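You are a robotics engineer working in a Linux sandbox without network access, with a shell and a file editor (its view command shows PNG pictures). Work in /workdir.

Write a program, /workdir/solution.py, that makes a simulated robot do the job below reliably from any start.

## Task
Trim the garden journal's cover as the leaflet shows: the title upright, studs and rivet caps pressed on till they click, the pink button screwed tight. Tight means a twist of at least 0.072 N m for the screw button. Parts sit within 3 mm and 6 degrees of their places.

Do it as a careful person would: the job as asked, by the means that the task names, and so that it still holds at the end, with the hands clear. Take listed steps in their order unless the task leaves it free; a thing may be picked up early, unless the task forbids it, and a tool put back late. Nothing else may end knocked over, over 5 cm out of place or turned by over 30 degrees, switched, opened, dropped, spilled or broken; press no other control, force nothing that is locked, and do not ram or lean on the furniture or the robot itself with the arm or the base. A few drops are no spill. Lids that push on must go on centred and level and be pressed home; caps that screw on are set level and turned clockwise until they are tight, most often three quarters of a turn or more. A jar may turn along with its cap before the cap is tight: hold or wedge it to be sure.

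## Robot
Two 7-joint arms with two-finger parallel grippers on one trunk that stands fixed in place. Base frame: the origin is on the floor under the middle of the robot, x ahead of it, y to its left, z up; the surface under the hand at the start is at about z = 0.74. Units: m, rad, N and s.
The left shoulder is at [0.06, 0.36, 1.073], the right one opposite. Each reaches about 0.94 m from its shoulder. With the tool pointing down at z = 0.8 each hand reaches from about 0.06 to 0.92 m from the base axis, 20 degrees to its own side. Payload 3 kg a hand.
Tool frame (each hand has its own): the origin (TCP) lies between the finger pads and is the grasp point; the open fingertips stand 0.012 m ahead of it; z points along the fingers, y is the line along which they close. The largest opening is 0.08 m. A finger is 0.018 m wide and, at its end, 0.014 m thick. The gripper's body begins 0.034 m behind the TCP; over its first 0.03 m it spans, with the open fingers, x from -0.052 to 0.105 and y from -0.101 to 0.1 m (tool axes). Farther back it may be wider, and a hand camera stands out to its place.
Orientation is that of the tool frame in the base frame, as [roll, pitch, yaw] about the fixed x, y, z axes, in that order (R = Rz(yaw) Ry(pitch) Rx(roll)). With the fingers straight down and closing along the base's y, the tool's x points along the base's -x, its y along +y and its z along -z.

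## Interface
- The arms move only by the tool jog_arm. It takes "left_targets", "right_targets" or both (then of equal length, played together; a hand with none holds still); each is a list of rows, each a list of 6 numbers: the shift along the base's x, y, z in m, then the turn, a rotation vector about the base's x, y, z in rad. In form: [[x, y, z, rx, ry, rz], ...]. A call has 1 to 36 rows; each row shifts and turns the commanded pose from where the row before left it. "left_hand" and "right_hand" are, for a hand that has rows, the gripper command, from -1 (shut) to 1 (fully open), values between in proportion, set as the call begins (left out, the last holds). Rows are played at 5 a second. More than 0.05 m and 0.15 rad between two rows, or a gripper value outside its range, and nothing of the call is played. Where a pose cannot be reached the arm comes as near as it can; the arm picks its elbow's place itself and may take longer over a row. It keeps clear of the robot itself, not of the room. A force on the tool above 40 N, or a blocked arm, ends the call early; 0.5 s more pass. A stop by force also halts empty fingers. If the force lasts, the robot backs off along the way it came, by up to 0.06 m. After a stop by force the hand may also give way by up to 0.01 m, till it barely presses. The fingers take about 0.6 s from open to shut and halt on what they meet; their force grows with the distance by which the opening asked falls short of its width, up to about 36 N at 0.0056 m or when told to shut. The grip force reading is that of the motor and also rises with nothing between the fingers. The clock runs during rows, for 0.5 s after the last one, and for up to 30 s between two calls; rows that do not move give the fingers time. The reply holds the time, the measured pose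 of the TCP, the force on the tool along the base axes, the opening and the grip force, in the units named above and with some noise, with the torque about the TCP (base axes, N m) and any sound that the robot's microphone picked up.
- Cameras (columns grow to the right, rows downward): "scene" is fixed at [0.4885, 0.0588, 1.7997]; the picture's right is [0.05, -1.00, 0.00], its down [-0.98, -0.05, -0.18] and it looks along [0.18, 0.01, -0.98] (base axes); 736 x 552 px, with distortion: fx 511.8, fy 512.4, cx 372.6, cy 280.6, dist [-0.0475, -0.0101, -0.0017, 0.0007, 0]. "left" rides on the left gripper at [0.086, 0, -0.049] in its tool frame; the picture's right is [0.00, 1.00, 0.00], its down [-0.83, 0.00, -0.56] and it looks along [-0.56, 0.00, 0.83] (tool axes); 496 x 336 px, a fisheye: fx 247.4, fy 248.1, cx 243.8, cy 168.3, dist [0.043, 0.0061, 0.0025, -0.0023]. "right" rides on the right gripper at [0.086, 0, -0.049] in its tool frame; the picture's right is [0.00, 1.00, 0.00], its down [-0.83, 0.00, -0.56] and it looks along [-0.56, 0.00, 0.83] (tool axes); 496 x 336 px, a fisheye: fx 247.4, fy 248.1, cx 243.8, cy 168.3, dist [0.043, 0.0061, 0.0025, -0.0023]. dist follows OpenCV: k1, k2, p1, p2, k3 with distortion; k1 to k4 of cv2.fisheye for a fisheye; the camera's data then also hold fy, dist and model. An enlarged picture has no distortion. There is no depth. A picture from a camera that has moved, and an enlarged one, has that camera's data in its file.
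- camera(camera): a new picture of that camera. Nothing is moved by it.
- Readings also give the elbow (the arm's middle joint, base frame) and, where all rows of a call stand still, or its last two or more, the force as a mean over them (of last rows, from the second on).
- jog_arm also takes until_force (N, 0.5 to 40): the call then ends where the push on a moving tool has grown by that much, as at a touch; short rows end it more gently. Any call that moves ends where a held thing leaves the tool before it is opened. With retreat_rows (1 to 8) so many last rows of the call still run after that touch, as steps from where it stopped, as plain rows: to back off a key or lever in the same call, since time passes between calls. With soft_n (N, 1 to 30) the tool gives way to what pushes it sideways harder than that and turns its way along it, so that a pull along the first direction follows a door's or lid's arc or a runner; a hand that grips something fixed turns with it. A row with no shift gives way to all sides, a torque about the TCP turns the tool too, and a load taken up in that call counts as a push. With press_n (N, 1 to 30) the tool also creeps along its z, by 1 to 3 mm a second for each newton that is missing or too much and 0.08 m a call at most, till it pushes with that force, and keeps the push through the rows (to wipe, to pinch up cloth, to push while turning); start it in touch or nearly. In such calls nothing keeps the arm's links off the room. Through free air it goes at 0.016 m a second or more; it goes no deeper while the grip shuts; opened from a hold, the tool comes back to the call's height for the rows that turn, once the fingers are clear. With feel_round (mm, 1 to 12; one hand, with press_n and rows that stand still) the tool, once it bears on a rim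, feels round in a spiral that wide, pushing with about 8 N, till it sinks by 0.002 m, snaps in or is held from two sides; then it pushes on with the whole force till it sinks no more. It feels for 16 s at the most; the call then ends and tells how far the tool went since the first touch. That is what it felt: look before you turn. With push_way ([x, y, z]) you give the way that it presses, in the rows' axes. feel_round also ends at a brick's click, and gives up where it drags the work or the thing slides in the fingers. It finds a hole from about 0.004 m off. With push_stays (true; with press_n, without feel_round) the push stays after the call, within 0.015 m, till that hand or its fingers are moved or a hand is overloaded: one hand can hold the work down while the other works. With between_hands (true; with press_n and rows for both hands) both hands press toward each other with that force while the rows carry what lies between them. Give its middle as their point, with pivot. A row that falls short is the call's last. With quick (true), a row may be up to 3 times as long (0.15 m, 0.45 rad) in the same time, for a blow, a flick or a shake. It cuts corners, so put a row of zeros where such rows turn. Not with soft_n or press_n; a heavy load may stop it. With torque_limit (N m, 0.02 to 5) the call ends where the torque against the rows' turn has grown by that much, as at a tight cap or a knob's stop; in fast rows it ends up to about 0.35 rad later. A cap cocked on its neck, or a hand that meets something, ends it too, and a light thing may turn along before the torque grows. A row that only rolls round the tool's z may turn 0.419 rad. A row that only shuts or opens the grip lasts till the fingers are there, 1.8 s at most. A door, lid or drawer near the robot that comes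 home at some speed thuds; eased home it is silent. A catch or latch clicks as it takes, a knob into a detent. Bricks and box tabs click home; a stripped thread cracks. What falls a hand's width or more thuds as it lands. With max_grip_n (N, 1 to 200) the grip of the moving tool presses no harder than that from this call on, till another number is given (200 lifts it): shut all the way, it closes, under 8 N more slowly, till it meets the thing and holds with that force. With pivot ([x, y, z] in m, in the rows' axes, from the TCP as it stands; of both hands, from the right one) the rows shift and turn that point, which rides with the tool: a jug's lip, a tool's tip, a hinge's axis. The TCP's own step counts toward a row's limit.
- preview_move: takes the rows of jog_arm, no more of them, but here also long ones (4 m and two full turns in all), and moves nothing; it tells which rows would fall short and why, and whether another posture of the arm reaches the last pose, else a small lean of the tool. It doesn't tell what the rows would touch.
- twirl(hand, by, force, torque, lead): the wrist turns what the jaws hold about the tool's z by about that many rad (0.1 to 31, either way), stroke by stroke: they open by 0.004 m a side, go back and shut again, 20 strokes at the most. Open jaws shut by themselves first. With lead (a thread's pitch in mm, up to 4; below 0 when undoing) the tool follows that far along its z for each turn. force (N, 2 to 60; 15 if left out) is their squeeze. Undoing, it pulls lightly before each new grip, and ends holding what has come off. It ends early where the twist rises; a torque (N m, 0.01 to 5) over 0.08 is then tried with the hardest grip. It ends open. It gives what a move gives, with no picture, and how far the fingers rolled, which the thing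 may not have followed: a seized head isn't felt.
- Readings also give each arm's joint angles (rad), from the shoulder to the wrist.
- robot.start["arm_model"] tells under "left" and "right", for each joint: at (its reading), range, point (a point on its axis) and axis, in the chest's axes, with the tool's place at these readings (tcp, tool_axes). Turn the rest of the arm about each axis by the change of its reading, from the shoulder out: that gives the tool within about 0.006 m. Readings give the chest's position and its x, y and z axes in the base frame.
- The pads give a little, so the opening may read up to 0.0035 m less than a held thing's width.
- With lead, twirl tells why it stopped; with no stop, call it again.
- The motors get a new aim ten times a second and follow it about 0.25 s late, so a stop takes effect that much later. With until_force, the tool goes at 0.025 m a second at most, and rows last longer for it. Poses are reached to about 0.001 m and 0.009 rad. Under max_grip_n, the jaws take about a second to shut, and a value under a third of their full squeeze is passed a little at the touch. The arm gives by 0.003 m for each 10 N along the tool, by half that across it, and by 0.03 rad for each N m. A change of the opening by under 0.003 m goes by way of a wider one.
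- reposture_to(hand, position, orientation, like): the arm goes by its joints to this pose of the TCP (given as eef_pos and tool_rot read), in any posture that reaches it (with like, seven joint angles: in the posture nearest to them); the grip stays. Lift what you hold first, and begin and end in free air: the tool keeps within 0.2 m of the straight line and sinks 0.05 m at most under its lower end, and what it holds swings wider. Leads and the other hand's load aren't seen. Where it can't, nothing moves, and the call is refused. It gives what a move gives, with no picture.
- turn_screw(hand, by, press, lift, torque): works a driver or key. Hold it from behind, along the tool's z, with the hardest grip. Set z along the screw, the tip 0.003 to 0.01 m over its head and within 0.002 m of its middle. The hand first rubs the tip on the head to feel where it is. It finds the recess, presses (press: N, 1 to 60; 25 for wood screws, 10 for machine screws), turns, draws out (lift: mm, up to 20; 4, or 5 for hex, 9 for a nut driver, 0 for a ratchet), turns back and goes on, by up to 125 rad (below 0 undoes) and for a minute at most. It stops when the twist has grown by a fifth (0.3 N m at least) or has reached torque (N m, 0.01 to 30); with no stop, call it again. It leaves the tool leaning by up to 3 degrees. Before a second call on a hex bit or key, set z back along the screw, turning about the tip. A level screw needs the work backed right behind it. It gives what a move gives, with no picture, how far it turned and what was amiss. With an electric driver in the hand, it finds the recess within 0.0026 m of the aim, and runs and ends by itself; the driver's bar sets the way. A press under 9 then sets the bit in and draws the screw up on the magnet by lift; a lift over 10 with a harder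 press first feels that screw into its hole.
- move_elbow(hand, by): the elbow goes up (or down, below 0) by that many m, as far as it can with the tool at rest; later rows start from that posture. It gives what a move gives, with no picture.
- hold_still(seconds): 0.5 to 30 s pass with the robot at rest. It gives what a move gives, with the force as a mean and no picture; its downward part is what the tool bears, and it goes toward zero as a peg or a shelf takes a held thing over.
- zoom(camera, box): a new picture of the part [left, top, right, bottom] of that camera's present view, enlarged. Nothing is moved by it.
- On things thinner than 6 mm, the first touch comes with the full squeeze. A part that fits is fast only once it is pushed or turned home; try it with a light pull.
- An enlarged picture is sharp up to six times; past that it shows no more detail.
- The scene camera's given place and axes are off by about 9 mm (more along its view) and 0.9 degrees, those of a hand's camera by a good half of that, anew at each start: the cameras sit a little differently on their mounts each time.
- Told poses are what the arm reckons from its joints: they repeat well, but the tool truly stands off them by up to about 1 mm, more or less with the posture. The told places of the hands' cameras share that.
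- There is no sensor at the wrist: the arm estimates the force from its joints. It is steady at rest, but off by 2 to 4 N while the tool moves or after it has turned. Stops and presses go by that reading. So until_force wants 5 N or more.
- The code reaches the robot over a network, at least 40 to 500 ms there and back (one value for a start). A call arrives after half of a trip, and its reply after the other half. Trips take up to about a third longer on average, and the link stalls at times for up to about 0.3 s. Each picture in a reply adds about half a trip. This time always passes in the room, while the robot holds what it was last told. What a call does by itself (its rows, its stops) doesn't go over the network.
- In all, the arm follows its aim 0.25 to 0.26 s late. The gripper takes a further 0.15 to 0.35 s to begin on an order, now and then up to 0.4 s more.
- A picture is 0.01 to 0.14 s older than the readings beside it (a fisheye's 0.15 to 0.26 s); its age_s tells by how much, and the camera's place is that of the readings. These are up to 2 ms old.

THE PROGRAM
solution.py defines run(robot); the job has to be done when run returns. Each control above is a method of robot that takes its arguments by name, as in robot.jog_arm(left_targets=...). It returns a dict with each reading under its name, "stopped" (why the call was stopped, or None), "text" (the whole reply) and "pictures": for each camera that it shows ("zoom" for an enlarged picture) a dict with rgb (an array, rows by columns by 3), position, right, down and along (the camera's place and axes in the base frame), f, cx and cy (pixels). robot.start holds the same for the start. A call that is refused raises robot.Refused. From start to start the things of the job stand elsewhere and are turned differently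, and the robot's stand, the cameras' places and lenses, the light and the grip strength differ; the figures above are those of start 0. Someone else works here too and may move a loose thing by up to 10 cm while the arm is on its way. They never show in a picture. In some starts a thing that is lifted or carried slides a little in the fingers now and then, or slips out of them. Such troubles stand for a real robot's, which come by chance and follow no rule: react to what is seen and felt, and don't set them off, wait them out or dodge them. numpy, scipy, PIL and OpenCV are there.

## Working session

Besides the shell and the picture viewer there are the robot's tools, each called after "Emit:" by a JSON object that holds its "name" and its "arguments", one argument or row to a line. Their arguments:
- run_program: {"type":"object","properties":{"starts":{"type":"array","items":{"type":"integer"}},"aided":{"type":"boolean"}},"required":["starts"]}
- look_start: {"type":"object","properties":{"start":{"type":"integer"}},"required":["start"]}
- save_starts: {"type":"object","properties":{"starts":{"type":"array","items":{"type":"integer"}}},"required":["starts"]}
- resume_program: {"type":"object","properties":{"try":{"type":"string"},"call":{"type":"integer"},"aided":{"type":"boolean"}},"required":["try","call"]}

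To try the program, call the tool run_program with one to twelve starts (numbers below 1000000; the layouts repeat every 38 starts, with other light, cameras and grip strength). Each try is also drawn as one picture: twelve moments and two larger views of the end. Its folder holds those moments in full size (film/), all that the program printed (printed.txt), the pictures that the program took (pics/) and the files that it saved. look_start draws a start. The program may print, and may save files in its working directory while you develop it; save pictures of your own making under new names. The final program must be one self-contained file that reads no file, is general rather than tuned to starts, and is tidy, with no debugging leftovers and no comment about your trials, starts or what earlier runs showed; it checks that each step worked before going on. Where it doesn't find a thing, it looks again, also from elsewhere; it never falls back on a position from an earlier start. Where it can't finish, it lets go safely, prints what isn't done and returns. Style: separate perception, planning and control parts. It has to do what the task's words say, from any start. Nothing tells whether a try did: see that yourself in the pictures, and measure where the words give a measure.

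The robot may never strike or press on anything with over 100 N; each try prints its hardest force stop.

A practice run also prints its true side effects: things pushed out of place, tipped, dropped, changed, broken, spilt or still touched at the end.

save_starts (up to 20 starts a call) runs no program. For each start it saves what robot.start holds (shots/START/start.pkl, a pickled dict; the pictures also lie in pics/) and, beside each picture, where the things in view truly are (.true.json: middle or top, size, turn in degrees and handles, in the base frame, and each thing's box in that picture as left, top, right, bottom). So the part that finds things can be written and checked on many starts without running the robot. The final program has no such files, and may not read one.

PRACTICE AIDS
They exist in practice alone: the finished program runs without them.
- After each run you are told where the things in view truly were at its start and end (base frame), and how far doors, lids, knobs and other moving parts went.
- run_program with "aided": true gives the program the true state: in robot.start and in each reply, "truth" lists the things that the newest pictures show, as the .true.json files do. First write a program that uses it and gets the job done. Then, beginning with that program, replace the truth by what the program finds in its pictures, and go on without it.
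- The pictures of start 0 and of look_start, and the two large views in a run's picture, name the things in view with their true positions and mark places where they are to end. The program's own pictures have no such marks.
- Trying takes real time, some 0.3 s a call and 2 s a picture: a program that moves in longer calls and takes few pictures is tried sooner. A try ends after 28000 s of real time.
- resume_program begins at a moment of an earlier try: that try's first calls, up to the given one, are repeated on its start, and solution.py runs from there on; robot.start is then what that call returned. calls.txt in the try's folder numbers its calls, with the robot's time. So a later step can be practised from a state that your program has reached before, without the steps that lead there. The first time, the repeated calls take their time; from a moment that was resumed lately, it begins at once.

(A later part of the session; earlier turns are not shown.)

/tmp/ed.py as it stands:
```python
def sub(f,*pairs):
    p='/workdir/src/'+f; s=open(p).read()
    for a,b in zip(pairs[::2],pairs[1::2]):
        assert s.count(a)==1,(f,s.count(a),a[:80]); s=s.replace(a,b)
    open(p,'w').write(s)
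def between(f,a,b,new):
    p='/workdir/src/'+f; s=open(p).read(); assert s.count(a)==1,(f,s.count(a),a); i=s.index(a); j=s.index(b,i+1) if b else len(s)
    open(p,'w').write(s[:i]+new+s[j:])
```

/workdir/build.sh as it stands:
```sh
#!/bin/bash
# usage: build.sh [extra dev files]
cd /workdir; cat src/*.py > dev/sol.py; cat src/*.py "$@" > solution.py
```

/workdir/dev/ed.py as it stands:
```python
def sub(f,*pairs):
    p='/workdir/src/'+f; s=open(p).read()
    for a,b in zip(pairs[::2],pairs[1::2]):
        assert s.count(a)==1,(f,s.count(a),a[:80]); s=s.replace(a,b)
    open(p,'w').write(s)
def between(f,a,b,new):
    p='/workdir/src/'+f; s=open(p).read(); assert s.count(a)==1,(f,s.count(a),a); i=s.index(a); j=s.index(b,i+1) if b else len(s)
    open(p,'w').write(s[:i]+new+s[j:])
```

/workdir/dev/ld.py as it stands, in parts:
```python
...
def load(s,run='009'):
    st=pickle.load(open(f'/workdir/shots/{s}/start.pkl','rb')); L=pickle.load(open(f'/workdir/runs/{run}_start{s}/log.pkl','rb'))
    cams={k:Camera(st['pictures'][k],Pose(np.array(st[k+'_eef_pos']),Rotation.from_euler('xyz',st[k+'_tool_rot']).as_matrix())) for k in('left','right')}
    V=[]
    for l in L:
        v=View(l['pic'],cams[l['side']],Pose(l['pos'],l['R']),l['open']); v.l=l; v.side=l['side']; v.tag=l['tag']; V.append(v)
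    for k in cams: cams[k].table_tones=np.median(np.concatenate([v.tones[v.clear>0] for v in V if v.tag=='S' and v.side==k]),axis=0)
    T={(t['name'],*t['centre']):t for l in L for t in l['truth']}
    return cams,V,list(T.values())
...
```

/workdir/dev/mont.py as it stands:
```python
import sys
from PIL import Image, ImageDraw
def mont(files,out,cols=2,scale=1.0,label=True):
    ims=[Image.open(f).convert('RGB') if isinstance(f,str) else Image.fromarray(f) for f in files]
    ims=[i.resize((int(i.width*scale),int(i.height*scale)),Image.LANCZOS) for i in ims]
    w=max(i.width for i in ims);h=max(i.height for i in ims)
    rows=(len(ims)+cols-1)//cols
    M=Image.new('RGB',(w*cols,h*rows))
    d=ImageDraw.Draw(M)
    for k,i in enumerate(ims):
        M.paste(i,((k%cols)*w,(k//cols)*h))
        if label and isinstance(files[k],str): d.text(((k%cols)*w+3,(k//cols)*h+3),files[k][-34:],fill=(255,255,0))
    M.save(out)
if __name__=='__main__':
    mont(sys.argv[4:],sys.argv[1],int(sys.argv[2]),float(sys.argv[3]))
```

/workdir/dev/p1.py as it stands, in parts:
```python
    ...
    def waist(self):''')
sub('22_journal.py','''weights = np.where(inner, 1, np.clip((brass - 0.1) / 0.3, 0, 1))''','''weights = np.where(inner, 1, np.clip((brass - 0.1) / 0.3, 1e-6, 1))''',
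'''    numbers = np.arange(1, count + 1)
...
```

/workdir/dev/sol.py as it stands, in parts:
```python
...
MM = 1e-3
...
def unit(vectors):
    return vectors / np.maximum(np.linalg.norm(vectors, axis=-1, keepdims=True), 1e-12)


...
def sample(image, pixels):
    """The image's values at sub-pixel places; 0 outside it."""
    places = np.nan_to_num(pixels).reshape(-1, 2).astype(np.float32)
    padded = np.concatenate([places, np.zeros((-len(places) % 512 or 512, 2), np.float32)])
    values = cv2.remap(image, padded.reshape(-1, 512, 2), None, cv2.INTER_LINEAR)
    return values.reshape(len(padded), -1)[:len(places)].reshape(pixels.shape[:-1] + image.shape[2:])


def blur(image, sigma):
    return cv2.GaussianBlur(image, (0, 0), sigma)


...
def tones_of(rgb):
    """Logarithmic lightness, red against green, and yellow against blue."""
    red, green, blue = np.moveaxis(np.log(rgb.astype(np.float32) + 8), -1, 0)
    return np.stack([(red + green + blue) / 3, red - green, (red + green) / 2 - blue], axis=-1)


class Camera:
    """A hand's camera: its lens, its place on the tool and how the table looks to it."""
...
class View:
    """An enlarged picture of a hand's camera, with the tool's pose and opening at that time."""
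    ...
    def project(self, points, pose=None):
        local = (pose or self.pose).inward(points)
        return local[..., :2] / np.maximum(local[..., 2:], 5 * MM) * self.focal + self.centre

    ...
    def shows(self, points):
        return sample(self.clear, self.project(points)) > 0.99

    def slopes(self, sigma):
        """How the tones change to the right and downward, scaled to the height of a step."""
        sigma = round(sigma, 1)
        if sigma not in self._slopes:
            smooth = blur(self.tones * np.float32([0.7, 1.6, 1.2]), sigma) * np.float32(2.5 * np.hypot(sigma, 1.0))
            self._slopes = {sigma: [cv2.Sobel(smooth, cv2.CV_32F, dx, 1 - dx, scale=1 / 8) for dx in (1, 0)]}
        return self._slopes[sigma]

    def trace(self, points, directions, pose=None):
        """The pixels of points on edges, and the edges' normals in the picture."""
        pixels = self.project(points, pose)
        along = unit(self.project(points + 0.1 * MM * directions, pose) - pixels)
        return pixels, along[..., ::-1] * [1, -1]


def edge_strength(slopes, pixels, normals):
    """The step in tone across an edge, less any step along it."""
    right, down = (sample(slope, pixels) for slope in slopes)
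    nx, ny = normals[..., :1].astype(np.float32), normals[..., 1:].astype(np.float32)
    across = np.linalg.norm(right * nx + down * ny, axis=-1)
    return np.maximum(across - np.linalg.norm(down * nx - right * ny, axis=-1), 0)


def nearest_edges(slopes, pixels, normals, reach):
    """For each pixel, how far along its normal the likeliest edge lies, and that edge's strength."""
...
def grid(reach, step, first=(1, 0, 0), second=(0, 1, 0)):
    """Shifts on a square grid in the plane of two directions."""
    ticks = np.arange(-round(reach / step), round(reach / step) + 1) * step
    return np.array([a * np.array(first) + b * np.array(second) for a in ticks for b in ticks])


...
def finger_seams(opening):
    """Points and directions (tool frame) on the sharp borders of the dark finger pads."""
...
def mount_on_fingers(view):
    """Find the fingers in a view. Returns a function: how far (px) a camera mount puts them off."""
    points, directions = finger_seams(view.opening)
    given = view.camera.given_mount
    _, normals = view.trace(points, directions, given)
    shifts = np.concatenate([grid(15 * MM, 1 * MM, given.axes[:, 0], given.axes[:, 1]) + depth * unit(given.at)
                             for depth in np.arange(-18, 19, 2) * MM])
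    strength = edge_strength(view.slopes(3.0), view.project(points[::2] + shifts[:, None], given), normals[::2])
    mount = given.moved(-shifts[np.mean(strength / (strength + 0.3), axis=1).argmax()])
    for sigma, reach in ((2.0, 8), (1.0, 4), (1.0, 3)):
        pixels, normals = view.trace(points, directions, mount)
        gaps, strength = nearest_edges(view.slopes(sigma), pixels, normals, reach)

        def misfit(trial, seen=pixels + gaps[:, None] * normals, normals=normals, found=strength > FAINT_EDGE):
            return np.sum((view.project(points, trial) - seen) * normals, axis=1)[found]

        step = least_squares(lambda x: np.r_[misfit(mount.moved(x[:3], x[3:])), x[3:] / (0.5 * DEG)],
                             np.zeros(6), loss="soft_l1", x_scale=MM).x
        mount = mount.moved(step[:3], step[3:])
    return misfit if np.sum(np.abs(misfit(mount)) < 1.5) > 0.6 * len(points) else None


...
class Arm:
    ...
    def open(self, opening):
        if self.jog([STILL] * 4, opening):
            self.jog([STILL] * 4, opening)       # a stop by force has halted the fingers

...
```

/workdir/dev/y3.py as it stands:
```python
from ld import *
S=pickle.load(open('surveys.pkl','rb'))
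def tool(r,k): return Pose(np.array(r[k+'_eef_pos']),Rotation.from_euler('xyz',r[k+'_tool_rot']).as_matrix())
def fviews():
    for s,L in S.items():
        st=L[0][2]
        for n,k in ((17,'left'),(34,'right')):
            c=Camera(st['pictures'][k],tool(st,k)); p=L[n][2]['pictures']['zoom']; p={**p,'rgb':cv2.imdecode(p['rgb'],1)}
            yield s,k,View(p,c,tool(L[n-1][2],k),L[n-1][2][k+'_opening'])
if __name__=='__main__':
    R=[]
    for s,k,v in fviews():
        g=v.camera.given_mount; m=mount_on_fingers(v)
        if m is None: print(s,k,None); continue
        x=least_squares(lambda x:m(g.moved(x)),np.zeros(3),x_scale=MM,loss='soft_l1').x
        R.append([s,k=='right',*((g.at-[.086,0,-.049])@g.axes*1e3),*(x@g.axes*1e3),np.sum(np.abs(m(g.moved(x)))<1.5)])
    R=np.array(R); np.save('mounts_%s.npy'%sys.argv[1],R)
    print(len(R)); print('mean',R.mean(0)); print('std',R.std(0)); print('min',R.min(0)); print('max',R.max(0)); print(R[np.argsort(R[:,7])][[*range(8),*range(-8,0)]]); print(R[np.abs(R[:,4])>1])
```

```bash
cd /workdir/dev && python3 - <<'E'
from ed import sub
sub('22_journal.py',
'''    shifts = np.concatenate([grid(15 * MM, 1 * MM, given.axes[:, 0], given.axes[:, 1]) + depth * unit(given.at)
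                             for depth in np.arange(-18, 19, 2) * MM])
''','''    right, down, along = given.axes.T
    shifts = np.concatenate([grid(16 * MM, 1 * MM, right, down) + depth * MM * along for depth in range(-32, 33, 2)])
''')
E
cd .. && cat src/*.py > dev/sol.py && cd dev && time python3 y3.py new | head -5; python3 -c "
import numpy as np
a,b=np.load('mounts_old.npy'),np.load('mounts_new.npy'); print(a.shape,b.shape,np.abs(a-b).max(0))
import pickle
st=pickle.load(open('/workdir/shots/389/start.pkl','rb')); print(st.keys()); print({k:v for k,v in st['pictures']['right'].items() if k!='rgb'})"
```

```text
172
mean [57.95  0.5  -0.02 -0.19  0.26 -0.24 -0.11 -0.63 75.92]
std [36.51  0.5   0.23  0.27  0.43  2.96  2.88  6.03  8.04]
min [  0.     0.    -0.59  -1.39  -0.53  -6.64  -9.93 -16.31  36.  ]
max [122.     1.     0.57   0.69   3.52   7.75   7.1   16.25  80.  ]
(172, 9) (172, 9) [0.00000000e+00 0.00000000e+00 0.00000000e+00 0.00000000e+00
 0.00000000e+00 1.73263284e-03 1.08950808e-02 8.37404930e-03
 2.00000000e+00]
dict_keys(['stopped', 'text', 'clock', 'left_eef_pos', 'left_tool_rot', 'left_ft_force', 'left_torque', 'left_opening', 'left_grip_force', 'left_joint angles', 'left_elbow', 'right_eef_pos', 'right_tool_rot', 'right_ft_force', 'right_torque', 'right_opening', 'right_grip_force', 'right_joint angles', 'right_elbow', 'chest position', 'chest axes', 'pictures', 'arm_model'])
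{'position': array([ 0.4909, -0.1721,  1.0753]), 'right': array([-1.e-03,  1.e+00, -5.e-04]), 'down': array([0.827 , 0.0011, 0.5622]), 'along': array([ 5.622e-01,  1.000e-04, -8.270e-01]), 'f': 247.4, 'cx': 243.8, 'cy': 168.3, 'fy': 248.1, 'dist': array([ 0.043 ,  0.0061,  0.0025, -0.0023]), 'model': 'fisheye', 'age_s': 0.248}
real	1m21.114s
user	1m18.633s
sys	0m8.425s
```

Emit:
{"name": "save_starts", "arguments": {
  "starts": [1000,1001,1002,1003,1004,1005,1006,1007,1008,1009,1010,1011,1012,1013,1014,1015,1016,1017,1018,1019]
}}

```text
shots/1000: start.pkl, pics/000_scene.true.json, pics/000_right.true.json, pics/000_left.true.json
shots/1001: start.pkl, pics/000_scene.true.json, pics/000_right.true.json, pics/000_left.true.json
shots/1002: start.pkl, pics/000_scene.true.json, pics/000_right.true.json, pics/000_left.true.json
shots/1003: start.pkl, pics/000_scene.true.json, pics/000_right.true.json, pics/000_left.true.json
shots/1004: start.pkl, pics/000_scene.true.json, pics/000_right.true.json, pics/000_left.true.json
shots/1005: start.pkl, pics/000_scene.true.json, pics/000_right.true.json, pics/000_left.true.json
shots/1006: start.pkl, pics/000_scene.true.json, pics/000_right.true.json, pics/000_left.true.json
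shots/1007: start.pkl, pics/000_scene.true.json, pics/000_right.true.json, pics/000_left.true.json
shots/1008: start.pkl, pics/000_scene.true.json, pics/000_right.true.json, pics/000_left.true.json
shots/1009: start.pkl, pics/000_scene.true.json, pics/000_right.true.json, pics/000_left.true.json
shots/1010: start.pkl, pics/000_scene.true.json, pics/000_right.true.json, pics/000_left.true.json
shots/1011: start.pkl, pics/000_scene.true.json, pics/000_right.true.json, pics/000_left.true.json
shots/1012: start.pkl, pics/000_scene.true.json, pics/000_right.true.json, pics/000_left.true.json
shots/1013: start.pkl, pics/000_scene.true.json, pics/000_right.true.json, pics/000_left.true.json
shots/1014: start.pkl, pics/000_scene.true.json, pics/000_right.true.json, pics/000_left.true.json
shots/1015: start.pkl, pics/000_scene.true.json, pics/000_right.true.json, pics/000_left.true.json
shots/1016: start.pkl, pics/000_scene.true.json, pics/000_right.true.json, pics/000_left.true.json
shots/1017: start.pkl, pics/000_scene.true.json, pics/000_right.true.json, pics/000_left.true.json
shots/1018: start.pkl, pics/000_scene.true.json, pics/000_right.true.json, pics/000_left.true.json
shots/1019: start.pkl, pics/000_scene.true.json, pics/000_right.true.json, pics/000_left.true.json
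```

Emit:
{"name": "save_starts", "arguments": {
  "starts": [1020,1021,1022,1023,1024,1025,1026,1027,1028,1029,1030,1031,1032,1033,1034,1035,1036,1037,1038,1039]
}}

```text
shots/1020: start.pkl, pics/000_scene.true.json, pics/000_right.true.json, pics/000_left.true.json
shots/1021: start.pkl, pics/000_scene.true.json, pics/000_right.true.json, pics/000_left.true.json
shots/1022: start.pkl, pics/000_scene.true.json, pics/000_right.true.json, pics/000_left.true.json
shots/1023: start.pkl, pics/000_scene.true.json, pics/000_right.true.json, pics/000_left.true.json
shots/1024: start.pkl, pics/000_scene.true.json, pics/000_right.true.json, pics/000_left.true.json
shots/1025: start.pkl, pics/000_scene.true.json, pics/000_right.true.json, pics/000_left.true.json
shots/1026: start.pkl, pics/000_scene.true.json, pics/000_right.true.json, pics/000_left.true.json
shots/1027: start.pkl, pics/000_scene.true.json, pics/000_right.true.json, pics/000_left.true.json
shots/1028: start.pkl, pics/000_scene.true.json, pics/000_right.true.json, pics/000_left.true.json
shots/1029: start.pkl, pics/000_scene.true.json, pics/000_right.true.json, pics/000_left.true.json
shots/1030: start.pkl, pics/000_scene.true.json, pics/000_right.true.json, pics/000_left.true.json
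shots/1031: start.pkl, pics/000_scene.true.json, pics/000_right.true.json, pics/000_left.true.json
shots/1032: start.pkl, pics/000_scene.true.json, pics/000_right.true.json, pics/000_left.true.json
shots/1033: start.pkl, pics/000_scene.true.json, pics/000_right.true.json, pics/000_left.true.json
shots/1034: start.pkl, pics/000_scene.true.json, pics/000_right.true.json, pics/000_left.true.json
shots/1035: start.pkl, pics/000_scene.true.json, pics/000_right.true.json, pics/000_left.true.json
shots/1036: start.pkl, pics/000_scene.true.json, pics/000_right.true.json, pics/000_left.true.json
shots/1037: start.pkl, pics/000_scene.true.json, pics/000_right.true.json, pics/000_left.true.json
shots/1038: start.pkl, pics/000_scene.true.json, pics/000_right.true.json, pics/000_left.true.json
shots/1039: start.pkl, pics/000_scene.true.json, pics/000_right.true.json, pics/000_left.true.json
```

Emit:
{"name": "save_starts", "arguments": {
  "starts": [1040,1041,1042,1043,1044,1045,1046,1047,1048,1049,1050,1051,1052,1053,1054,1055,1056,1057,1058,1059]
}}

```text
shots/1040: start.pkl, pics/000_scene.true.json, pics/000_right.true.json, pics/000_left.true.json
shots/1041: start.pkl, pics/000_scene.true.json, pics/000_right.true.json, pics/000_left.true.json
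shots/1042: start.pkl, pics/000_scene.true.json, pics/000_right.true.json, pics/000_left.true.json
shots/1043: start.pkl, pics/000_scene.true.json, pics/000_right.true.json, pics/000_left.true.json
shots/1044: start.pkl, pics/000_scene.true.json, pics/000_right.true.json, pics/000_left.true.json
shots/1045: start.pkl, pics/000_scene.true.json, pics/000_right.true.json, pics/000_left.true.json
shots/1046: start.pkl, pics/000_scene.true.json, pics/000_right.true.json, pics/000_left.true.json
shots/1047: start.pkl, pics/000_scene.true.json, pics/000_right.true.json, pics/000_left.true.json
shots/1048: start.pkl, pics/000_scene.true.json, pics/000_right.true.json, pics/000_left.true.json
shots/1049: start.pkl, pics/000_scene.true.json, pics/000_right.true.json, pics/000_left.true.json
shots/1050: start.pkl, pics/000_scene.true.json, pics/000_right.true.json, pics/000_left.true.json
shots/1051: start.pkl, pics/000_scene.true.json, pics/000_right.true.json, pics/000_left.true.json
shots/1052: start.pkl, pics/000_scene.true.json, pics/000_right.true.json, pics/000_left.true.json
shots/1053: start.pkl, pics/000_scene.true.json, pics/000_right.true.json, pics/000_left.true.json
shots/1054: start.pkl, pics/000_scene.true.json, pics/000_right.true.json, pics/000_left.true.json
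shots/1055: start.pkl, pics/000_scene.true.json, pics/000_right.true.json, pics/000_left.true.json
shots/1056: start.pkl, pics/000_scene.true.json, pics/000_right.true.json, pics/000_left.true.json
shots/1057: start.pkl, pics/000_scene.true.json, pics/000_right.true.json, pics/000_left.true.json
shots/1058: start.pkl, pics/000_scene.true.json, pics/000_right.true.json, pics/000_left.true.json
shots/1059: start.pkl, pics/000_scene.true.json, pics/000_right.true.json, pics/000_left.true.json
```

Emit:
{"name": "save_starts", "arguments": {
  "starts": [1060,1061,1062,1063,1064,1065,1066,1067,1068,1069,1070,1071,1072,1073,1074,1075,1076,1077,1078,1079]
}}

```text
shots/1060: start.pkl, pics/000_scene.true.json, pics/000_right.true.json, pics/000_left.true.json
shots/1061: start.pkl, pics/000_scene.true.json, pics/000_right.true.json, pics/000_left.true.json
shots/1062: start.pkl, pics/000_scene.true.json, pics/000_right.true.json, pics/000_left.true.json
shots/1063: start.pkl, pics/000_scene.true.json, pics/000_right.true.json, pics/000_left.true.json
shots/1064: start.pkl, pics/000_scene.true.json, pics/000_right.true.json, pics/000_left.true.json
shots/1065: start.pkl, pics/000_scene.true.json, pics/000_right.true.json, pics/000_left.true.json
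shots/1066: start.pkl, pics/000_scene.true.json, pics/000_right.true.json, pics/000_left.true.json
shots/1067: start.pkl, pics/000_scene.true.json, pics/000_right.true.json, pics/000_left.true.json
shots/1068: start.pkl, pics/000_scene.true.json, pics/000_right.true.json, pics/000_left.true.json
shots/1069: start.pkl, pics/000_scene.true.json, pics/000_right.true.json, pics/000_left.true.json
shots/1070: start.pkl, pics/000_scene.true.json, pics/000_right.true.json, pics/000_left.true.json
shots/1071: start.pkl, pics/000_scene.true.json, pics/000_right.true.json, pics/000_left.true.json
shots/1072: start.pkl, pics/000_scene.true.json, pics/000_right.true.json, pics/000_left.true.json
shots/1073: start.pkl, pics/000_scene.true.json, pics/000_right.true.json, pics/000_left.true.json
shots/1074: start.pkl, pics/000_scene.true.json, pics/000_right.true.json, pics/000_left.true.json
shots/1075: start.pkl, pics/000_scene.true.json, pics/000_right.true.json, pics/000_left.true.json
shots/1076: start.pkl, pics/000_scene.true.json, pics/000_right.true.json, pics/000_left.true.json
shots/1077: start.pkl, pics/000_scene.true.json, pics/000_right.true.json, pics/000_left.true.json
shots/1078: start.pkl, pics/000_scene.true.json, pics/000_right.true.json, pics/000_left.true.json
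shots/1079: start.pkl, pics/000_scene.true.json, pics/000_right.true.json, pics/000_left.true.json
```

Emit:
{"name": "save_starts", "arguments": {
  "starts": [1080,1081,1082,1083,1084,1085,1086,1087,1088,1089,1090,1091,1092,1093,1094,1095,1096,1097,1098,1099]
}}

```text
shots/1080: start.pkl, pics/000_scene.true.json, pics/000_right.true.json, pics/000_left.true.json
shots/1081: start.pkl, pics/000_scene.true.json, pics/000_right.true.json, pics/000_left.true.json
shots/1082: start.pkl, pics/000_scene.true.json, pics/000_right.true.json, pics/000_left.true.json
shots/1083: start.pkl, pics/000_scene.true.json, pics/000_right.true.json, pics/000_left.true.json
shots/1084: start.pkl, pics/000_scene.true.json, pics/000_right.true.json, pics/000_left.true.json
shots/1085: start.pkl, pics/000_scene.true.json, pics/000_right.true.json, pics/000_left.true.json
shots/1086: start.pkl, pics/000_scene.true.json, pics/000_right.true.json, pics/000_left.true.json
shots/1087: start.pkl, pics/000_scene.true.json, pics/000_right.true.json, pics/000_left.true.json
shots/1088: start.pkl, pics/000_scene.true.json, pics/000_right.true.json, pics/000_left.true.json
shots/1089: start.pkl, pics/000_scene.true.json, pics/000_right.true.json, pics/000_left.true.json
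shots/1090: start.pkl, pics/000_scene.true.json, pics/000_right.true.json, pics/000_left.true.json
shots/1091: start.pkl, pics/000_scene.true.json, pics/000_right.true.json, pics/000_left.true.json
shots/1092: start.pkl, pics/000_scene.true.json, pics/000_right.true.json, pics/000_left.true.json
shots/1093: start.pkl, pics/000_scene.true.json, pics/000_right.true.json, pics/000_left.true.json
shots/1094: start.pkl, pics/000_scene.true.json, pics/000_right.true.json, pics/000_left.true.json
shots/1095: start.pkl, pics/000_scene.true.json, pics/000_right.true.json, pics/000_left.true.json
shots/1096: start.pkl, pics/000_scene.true.json, pics/000_right.true.json, pics/000_left.true.json
shots/1097: start.pkl, pics/000_scene.true.json, pics/000_right.true.json, pics/000_left.true.json
shots/1098: start.pkl, pics/000_scene.true.json, pics/000_right.true.json, pics/000_left.true.json
shots/1099: start.pkl, pics/000_scene.true.json, pics/000_right.true.json, pics/000_left.true.json
```

Emit:
{"name": "save_starts", "arguments": {
  "starts": [1100,1101,1102,1103,1104,1105,1106,1107,1108,1109,1110,1111,1112,1113,1114,1115,1116,1117,1118,1119]
}}

```text
shots/1100: start.pkl, pics/000_scene.true.json, pics/000_right.true.json, pics/000_left.true.json
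shots/1101: start.pkl, pics/000_scene.true.json, pics/000_right.true.json, pics/000_left.true.json
shots/1102: start.pkl, pics/000_scene.true.json, pics/000_right.true.json, pics/000_left.true.json
shots/1103: start.pkl, pics/000_scene.true.json, pics/000_right.true.json, pics/000_left.true.json
shots/1104: start.pkl, pics/000_scene.true.json, pics/000_right.true.json, pics/000_left.true.json
shots/1105: start.pkl, pics/000_scene.true.json, pics/000_right.true.json, pics/000_left.true.json
shots/1106: start.pkl, pics/000_scene.true.json, pics/000_right.true.json, pics/000_left.true.json
shots/1107: start.pkl, pics/000_scene.true.json, pics/000_right.true.json, pics/000_left.true.json
shots/1108: start.pkl, pics/000_scene.true.json, pics/000_right.true.json, pics/000_left.true.json
shots/1109: start.pkl, pics/000_scene.true.json, pics/000_right.true.json, pics/000_left.true.json
shots/1110: start.pkl, pics/000_scene.true.json, pics/000_right.true.json, pics/000_left.true.json
shots/1111: start.pkl, pics/000_scene.true.json, pics/000_right.true.json, pics/000_left.true.json
shots/1112: start.pkl, pics/000_scene.true.json, pics/000_right.true.json, pics/000_left.true.json
shots/1113: start.pkl, pics/000_scene.true.json, pics/000_right.true.json, pics/000_left.true.json
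shots/1114: start.pkl, pics/000_scene.true.json, pics/000_right.true.json, pics/000_left.true.json
shots/1115: start.pkl, pics/000_scene.true.json, pics/000_right.true.json, pics/000_left.true.json
shots/1116: start.pkl, pics/000_scene.true.json, pics/000_right.true.json, pics/000_left.true.json
shots/1117: start.pkl, pics/000_scene.true.json, pics/000_right.true.json, pics/000_left.true.json
shots/1118: start.pkl, pics/000_scene.true.json, pics/000_right.true.json, pics/000_left.true.json
shots/1119: start.pkl, pics/000_scene.true.json, pics/000_right.true.json, pics/000_left.true.json
```

Emit:
{"name": "save_starts", "arguments": {
  "starts": [1120,1121,1122,1123,1124,1125,1126,1127,1128,1129,1130,1131,1132,1133,1134,1135,1136,1137,1138,1139]
}}

```text
shots/1120: start.pkl, pics/000_scene.true.json, pics/000_right.true.json, pics/000_left.true.json
shots/1121: start.pkl, pics/000_scene.true.json, pics/000_right.true.json, pics/000_left.true.json
shots/1122: start.pkl, pics/000_scene.true.json, pics/000_right.true.json, pics/000_left.true.json
shots/1123: start.pkl, pics/000_scene.true.json, pics/000_right.true.json, pics/000_left.true.json
shots/1124: start.pkl, pics/000_scene.true.json, pics/000_right.true.json, pics/000_left.true.json
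shots/1125: start.pkl, pics/000_scene.true.json, pics/000_right.true.json, pics/000_left.true.json
shots/1126: start.pkl, pics/000_scene.true.json, pics/000_right.true.json, pics/000_left.true.json
shots/1127: start.pkl, pics/000_scene.true.json, pics/000_right.true.json, pics/000_left.true.json
shots/1128: start.pkl, pics/000_scene.true.json, pics/000_right.true.json, pics/000_left.true.json
shots/1129: start.pkl, pics/000_scene.true.json, pics/000_right.true.json, pics/000_left.true.json
shots/1130: start.pkl, pics/000_scene.true.json, pics/000_right.true.json, pics/000_left.true.json
shots/1131: start.pkl, pics/000_scene.true.json, pics/000_right.true.json, pics/000_left.true.json
shots/1132: start.pkl, pics/000_scene.true.json, pics/000_right.true.json, pics/000_left.true.json
shots/1133: start.pkl, pics/000_scene.true.json, pics/000_right.true.json, pics/000_left.true.json
shots/1134: start.pkl, pics/000_scene.true.json, pics/000_right.true.json, pics/000_left.true.json
shots/1135: start.pkl, pics/000_scene.true.json, pics/000_right.true.json, pics/000_left.true.json
shots/1136: start.pkl, pics/000_scene.true.json, pics/000_right.true.json, pics/000_left.true.json
shots/1137: start.pkl, pics/000_scene.true.json, pics/000_right.true.json, pics/000_left.true.json
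shots/1138: start.pkl, pics/000_scene.true.json, pics/000_right.true.json, pics/000_left.true.json
shots/1139: start.pkl, pics/000_scene.true.json, pics/000_right.true.json, pics/000_left.true.json
```

Emit:
{"name": "save_starts", "arguments": {
  "starts": [1140,1141,1142,1143,1144,1145,1146,1147,1148,1149,1150,1151,1152,1153,1154,1155,1156,1157,1158,1159]
}}

```text
shots/1140: start.pkl, pics/000_scene.true.json, pics/000_right.true.json, pics/000_left.true.json
shots/1141: start.pkl, pics/000_scene.true.json, pics/000_right.true.json, pics/000_left.true.json
shots/1142: start.pkl, pics/000_scene.true.json, pics/000_right.true.json, pics/000_left.true.json
shots/1143: start.pkl, pics/000_scene.true.json, pics/000_right.true.json, pics/000_left.true.json
shots/1144: start.pkl, pics/000_scene.true.json, pics/000_right.true.json, pics/000_left.true.json
shots/1145: start.pkl, pics/000_scene.true.json, pics/000_right.true.json, pics/000_left.true.json
shots/1146: start.pkl, pics/000_scene.true.json, pics/000_right.true.json, pics/000_left.true.json
shots/1147: start.pkl, pics/000_scene.true.json, pics/000_right.true.json, pics/000_left.true.json
shots/1148: start.pkl, pics/000_scene.true.json, pics/000_right.true.json, pics/000_left.true.json
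shots/1149: start.pkl, pics/000_scene.true.json, pics/000_right.true.json, pics/000_left.true.json
shots/1150: start.pkl, pics/000_scene.true.json, pics/000_right.true.json, pics/000_left.true.json
shots/1151: start.pkl, pics/000_scene.true.json, pics/000_right.true.json, pics/000_left.true.json
shots/1152: start.pkl, pics/000_scene.true.json, pics/000_right.true.json, pics/000_left.true.json
shots/1153: start.pkl, pics/000_scene.true.json, pics/000_right.true.json, pics/000_left.true.json
shots/1154: start.pkl, pics/000_scene.true.json, pics/000_right.true.json, pics/000_left.true.json
shots/1155: start.pkl, pics/000_scene.true.json, pics/000_right.true.json, pics/000_left.true.json
shots/1156: start.pkl, pics/000_scene.true.json, pics/000_right.true.json, pics/000_left.true.json
shots/1157: start.pkl, pics/000_scene.true.json, pics/000_right.true.json, pics/000_left.true.json
shots/1158: start.pkl, pics/000_scene.true.json, pics/000_right.true.json, pics/000_left.true.json
shots/1159: start.pkl, pics/000_scene.true.json, pics/000_right.true.json, pics/000_left.true.json
```

Emit:
{"name": "save_starts", "arguments": {
  "starts": [1160,1161,1162,1163,1164,1165,1166,1167,1168,1169,1170,1171,1172,1173,1174,1175,1176,1177,1178,1179]
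}}

```text
shots/1160: start.pkl, pics/000_scene.true.json, pics/000_right.true.json, pics/000_left.true.json
shots/1161: start.pkl, pics/000_scene.true.json, pics/000_right.true.json, pics/000_left.true.json
shots/1162: start.pkl, pics/000_scene.true.json, pics/000_right.true.json, pics/000_left.true.json
shots/1163: start.pkl, pics/000_scene.true.json, pics/000_right.true.json, pics/000_left.true.json
shots/1164: start.pkl, pics/000_scene.true.json, pics/000_right.true.json, pics/000_left.true.json
shots/1165: start.pkl, pics/000_scene.true.json, pics/000_right.true.json, pics/000_left.true.json
shots/1166: start.pkl, pics/000_scene.true.json, pics/000_right.true.json, pics/000_left.true.json
shots/1167: start.pkl, pics/000_scene.true.json, pics/000_right.true.json, pics/000_left.true.json
shots/1168: start.pkl, pics/000_scene.true.json, pics/000_right.true.json, pics/000_left.true.json
shots/1169: start.pkl, pics/000_scene.true.json, pics/000_right.true.json, pics/000_left.true.json
shots/1170: start.pkl, pics/000_scene.true.json, pics/000_right.true.json, pics/000_left.true.json
shots/1171: start.pkl, pics/000_scene.true.json, pics/000_right.true.json, pics/000_left.true.json
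shots/1172: start.pkl, pics/000_scene.true.json, pics/000_right.true.json, pics/000_left.true.json
shots/1173: start.pkl, pics/000_scene.true.json, pics/000_right.true.json, pics/000_left.true.json
shots/1174: start.pkl, pics/000_scene.true.json, pics/000_right.true.json, pics/000_left.true.json
shots/1175: start.pkl, pics/000_scene.true.json, pics/000_right.true.json, pics/000_left.true.json
shots/1176: start.pkl, pics/000_scene.true.json, pics/000_right.true.json, pics/000_left.true.json
shots/1177: start.pkl, pics/000_scene.true.json, pics/000_right.true.json, pics/000_left.true.json
shots/1178: start.pkl, pics/000_scene.true.json, pics/000_right.true.json, pics/000_left.true.json
shots/1179: start.pkl, pics/000_scene.true.json, pics/000_right.true.json, pics/000_left.true.json
```

Emit:
{"name": "save_starts", "arguments": {
  "starts": [1180,1181,1182,1183,1184,1185,1186,1187,1188,1189,1190,1191,1192,1193,1194,1195,1196,1197,1198,1199]
}}

```text
shots/1180: start.pkl, pics/000_scene.true.json, pics/000_right.true.json, pics/000_left.true.json
shots/1181: start.pkl, pics/000_scene.true.json, pics/000_right.true.json, pics/000_left.true.json
shots/1182: start.pkl, pics/000_scene.true.json, pics/000_right.true.json, pics/000_left.true.json
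shots/1183: start.pkl, pics/000_scene.true.json, pics/000_right.true.json, pics/000_left.true.json
shots/1184: start.pkl, pics/000_scene.true.json, pics/000_right.true.json, pics/000_left.true.json
shots/1185: start.pkl, pics/000_scene.true.json, pics/000_right.true.json, pics/000_left.true.json
shots/1186: start.pkl, pics/000_scene.true.json, pics/000_right.true.json, pics/000_left.true.json
shots/1187: start.pkl, pics/000_scene.true.json, pics/000_right.true.json, pics/000_left.true.json
shots/1188: start.pkl, pics/000_scene.true.json, pics/000_right.true.json, pics/000_left.true.json
shots/1189: start.pkl, pics/000_scene.true.json, pics/000_right.true.json, pics/000_left.true.json
shots/1190: start.pkl, pics/000_scene.true.json, pics/000_right.true.json, pics/000_left.true.json
shots/1191: start.pkl, pics/000_scene.true.json, pics/000_right.true.json, pics/000_left.true.json
shots/1192: start.pkl, pics/000_scene.true.json, pics/000_right.true.json, pics/000_left.true.json
shots/1193: start.pkl, pics/000_scene.true.json, pics/000_right.true.json, pics/000_left.true.json
shots/1194: start.pkl, pics/000_scene.true.json, pics/000_right.true.json, pics/000_left.true.json
shots/1195: start.pkl, pics/000_scene.true.json, pics/000_right.true.json, pics/000_left.true.json
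shots/1196: start.pkl, pics/000_scene.true.json, pics/000_right.true.json, pics/000_left.true.json
shots/1197: start.pkl, pics/000_scene.true.json, pics/000_right.true.json, pics/000_left.true.json
shots/1198: start.pkl, pics/000_scene.true.json, pics/000_right.true.json, pics/000_left.true.json
shots/1199: start.pkl, pics/000_scene.true.json, pics/000_right.true.json, pics/000_left.true.json
```

```bash
cd /workdir; cd dev && cat > y4.py <<'E'
from ld import *
from y3 import tool,S
import glob
def stats(st,k):
    p=st['pictures'][k]; T=tool(st,k); c=Camera(p,T)
    Kf=np.array([[p['f'],0,p['cx']],[0,p['fy'],p['cy']],[0,0,1]]); Kn=np.array([[260,0,260],[0,260,200],[0,0,1.]])
    m=cv2.fisheye.initUndistortRectifyMap(Kf,np.array(p['dist']),np.eye(3),Kn,(520,460),cv2.CV_32F)
    v=View(dict(rgb=cv2.remap(p['rgb'],*m,cv2.INTER_CUBIC,borderMode=cv2.BORDER_REPLICATE),f=260,cx=260,cy=200),c,T,st[k+'_opening'])
    g=c.given_mount; P,Dr=finger_seams(v.opening); _,N=v.trace(P,Dr,g); b=np.zeros(3)
    for reach,step,ds,sig in ((14,2,range(-28,29,4),2.5),(2,.5,range(-4,5),1.0)):
        sh=b+np.concatenate([grid(reach*MM,step*MM,*g.axes.T[:2])+d*MM*g.axes[:,2] for d in ds])
        s=edge_strength(v.slopes(sig),v.project(P[::2]+sh[:,None],g),N[::2]); sc=np.mean(s/(s+.3),1); b=sh[sc.argmax()]
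    t=v.tones; pts=np.array([(x,y,.74) for x in np.arange(.35,.9,.01) for y in np.arange(-.5,.5,.01)]); ok=v.shows(pts); tt=np.median(sample(blur(t,1.5),v.project(pts))[ok],axis=0)
    raw=tones_of(p['rgb']); tab=np.linalg.norm(blur(raw,2)-tt,axis=-1)<.15
    noise=np.median(np.abs(raw-blur(raw,1.5))[tab],axis=0)
    px,N=v.trace(P[:20]+b,Dr[:20],g); px2,N2=v.trace(P[40:60]+b,Dr[40:60],g); px,N=np.r_[px,px2],np.r_[N,N2]
    sharp=np.median(nearest_edges(v.slopes(.3),px,N,3)[1]/np.maximum(nearest_edges(v.slopes(2.0),px,N,3)[1],1e-3))
    return [*(-b@g.axes*1e3),sc.max(),*tt,noise[0]*100,noise[1]*100,sharp,p['f'],(p['rgb'].min(-1)>250).mean()*100]
R=[]
for s in list(S)+[389]+list(range(1000,1200)):
    st=S[s][0][2] if s in S else pickle.load(open(f'/workdir/shots/{s}/start.pkl','rb'))
    for i,k in enumerate(('left','right')): R.append([s,i,*stats(st,k)])
R=np.array(R); np.save('stats.npy',R)
names='x y z score light rg yb noise cnoise sharp f sat'.split(); old=R[R[:,0]<300]; new=R[R[:,0]>300]
for j,n in enumerate(names,2):
    o=np.argsort(new[:,j]); f=lambda i:f"{int(new[i,0])}{'LR'[int(new[i,1])]}:{new[i,j]:.2f}"
    print(f'{n:6s} tested {old[:,j].min():.2f}..{old[:,j].max():.2f} | low',*map(f,o[:4]),'| high',*map(f,o[::-1][:4]))
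E
time python3 y4.py
```

```text
x      tested -7.00..7.50 | low 1142L:-9.00 1109L:-8.00 1037R:-7.50 1158R:-7.50 | high 1158L:10.50 1047L:10.50 1115R:8.50 1181L:7.50
y      tested -10.00..7.50 | low 1007R:-8.00 1101R:-8.00 1056L:-7.00 1006L:-7.00 | high 1158R:9.00 1012L:8.00 1093L:8.00 1122L:8.00
z      tested -16.00..16.00 | low 1179R:-22.00 389R:-20.00 1016R:-20.00 1026R:-19.00 | high 1051L:17.00 1102L:15.00 1107L:15.00 1085R:15.00
score  tested 0.45..0.71 | low 1084R:0.45 1116L:0.48 1158R:0.49 1156L:0.51 | high 1076R:0.72 1110L:0.72 1028R:0.71 1061R:0.71
light  tested 4.28..4.79 | low 1084R:4.15 1059R:4.24 1156R:4.25 1105L:4.28 | high 1138L:4.89 1055L:4.87 1166L:4.86 1133L:4.82
rg     tested -0.25..-0.03 | low 1098L:-0.26 1137L:-0.24 1017L:-0.23 1131L:-0.22 | high 1048L:-0.00 1006L:-0.03 1042L:-0.04 1102R:-0.04
yb     tested -0.34..-0.07 | low 1131L:-0.32 1098L:-0.32 1172L:-0.31 1137L:-0.30 | high 1042L:-0.03 1154L:-0.04 1110L:-0.05 1102R:-0.05
noise  tested 0.36..1.66 | low 1066L:0.30 1197L:0.34 1036L:0.35 1054L:0.36 | high 1084R:1.83 1128R:1.81 1116L:1.76 1082R:1.75
cnoise tested 0.33..1.33 | low 1066L:0.31 1197L:0.33 1138L:0.34 1166L:0.35 | high 1084R:1.40 1128R:1.32 1082R:1.30 1116L:1.28
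sharp  tested 0.70..1.15 | low 1192R:0.71 1156R:0.72 1113R:0.72 1042L:0.72 | high 1141R:1.18 1166L:1.17 1076R:1.15 1148R:1.14
f      tested 247.40..247.40 | low 389L:247.40 389R:247.40 1000L:247.40 1000R:247.40 | high 1199R:247.40 1199L:247.40 1198R:247.40 1198L:247.40
sat    tested 0.00..0.07 | low 1130R:0.00 1136R:0.00 1136L:0.00 1135R:0.00 | high 1037L:0.93 1001L:0.54 1166L:0.38 1189R:0.00
real	0m59.132s
user	0m54.011s
sys	0m8.381s
```

```bash
cd /workdir && ./build.sh dev/trace.py && tail -3 solution.py
```

```text
    try: _run(_Robot(robot))
    finally:
        _say('cpu',time.process_time()); pickle.dump(_LOG,open('log.pkl','wb'))
```

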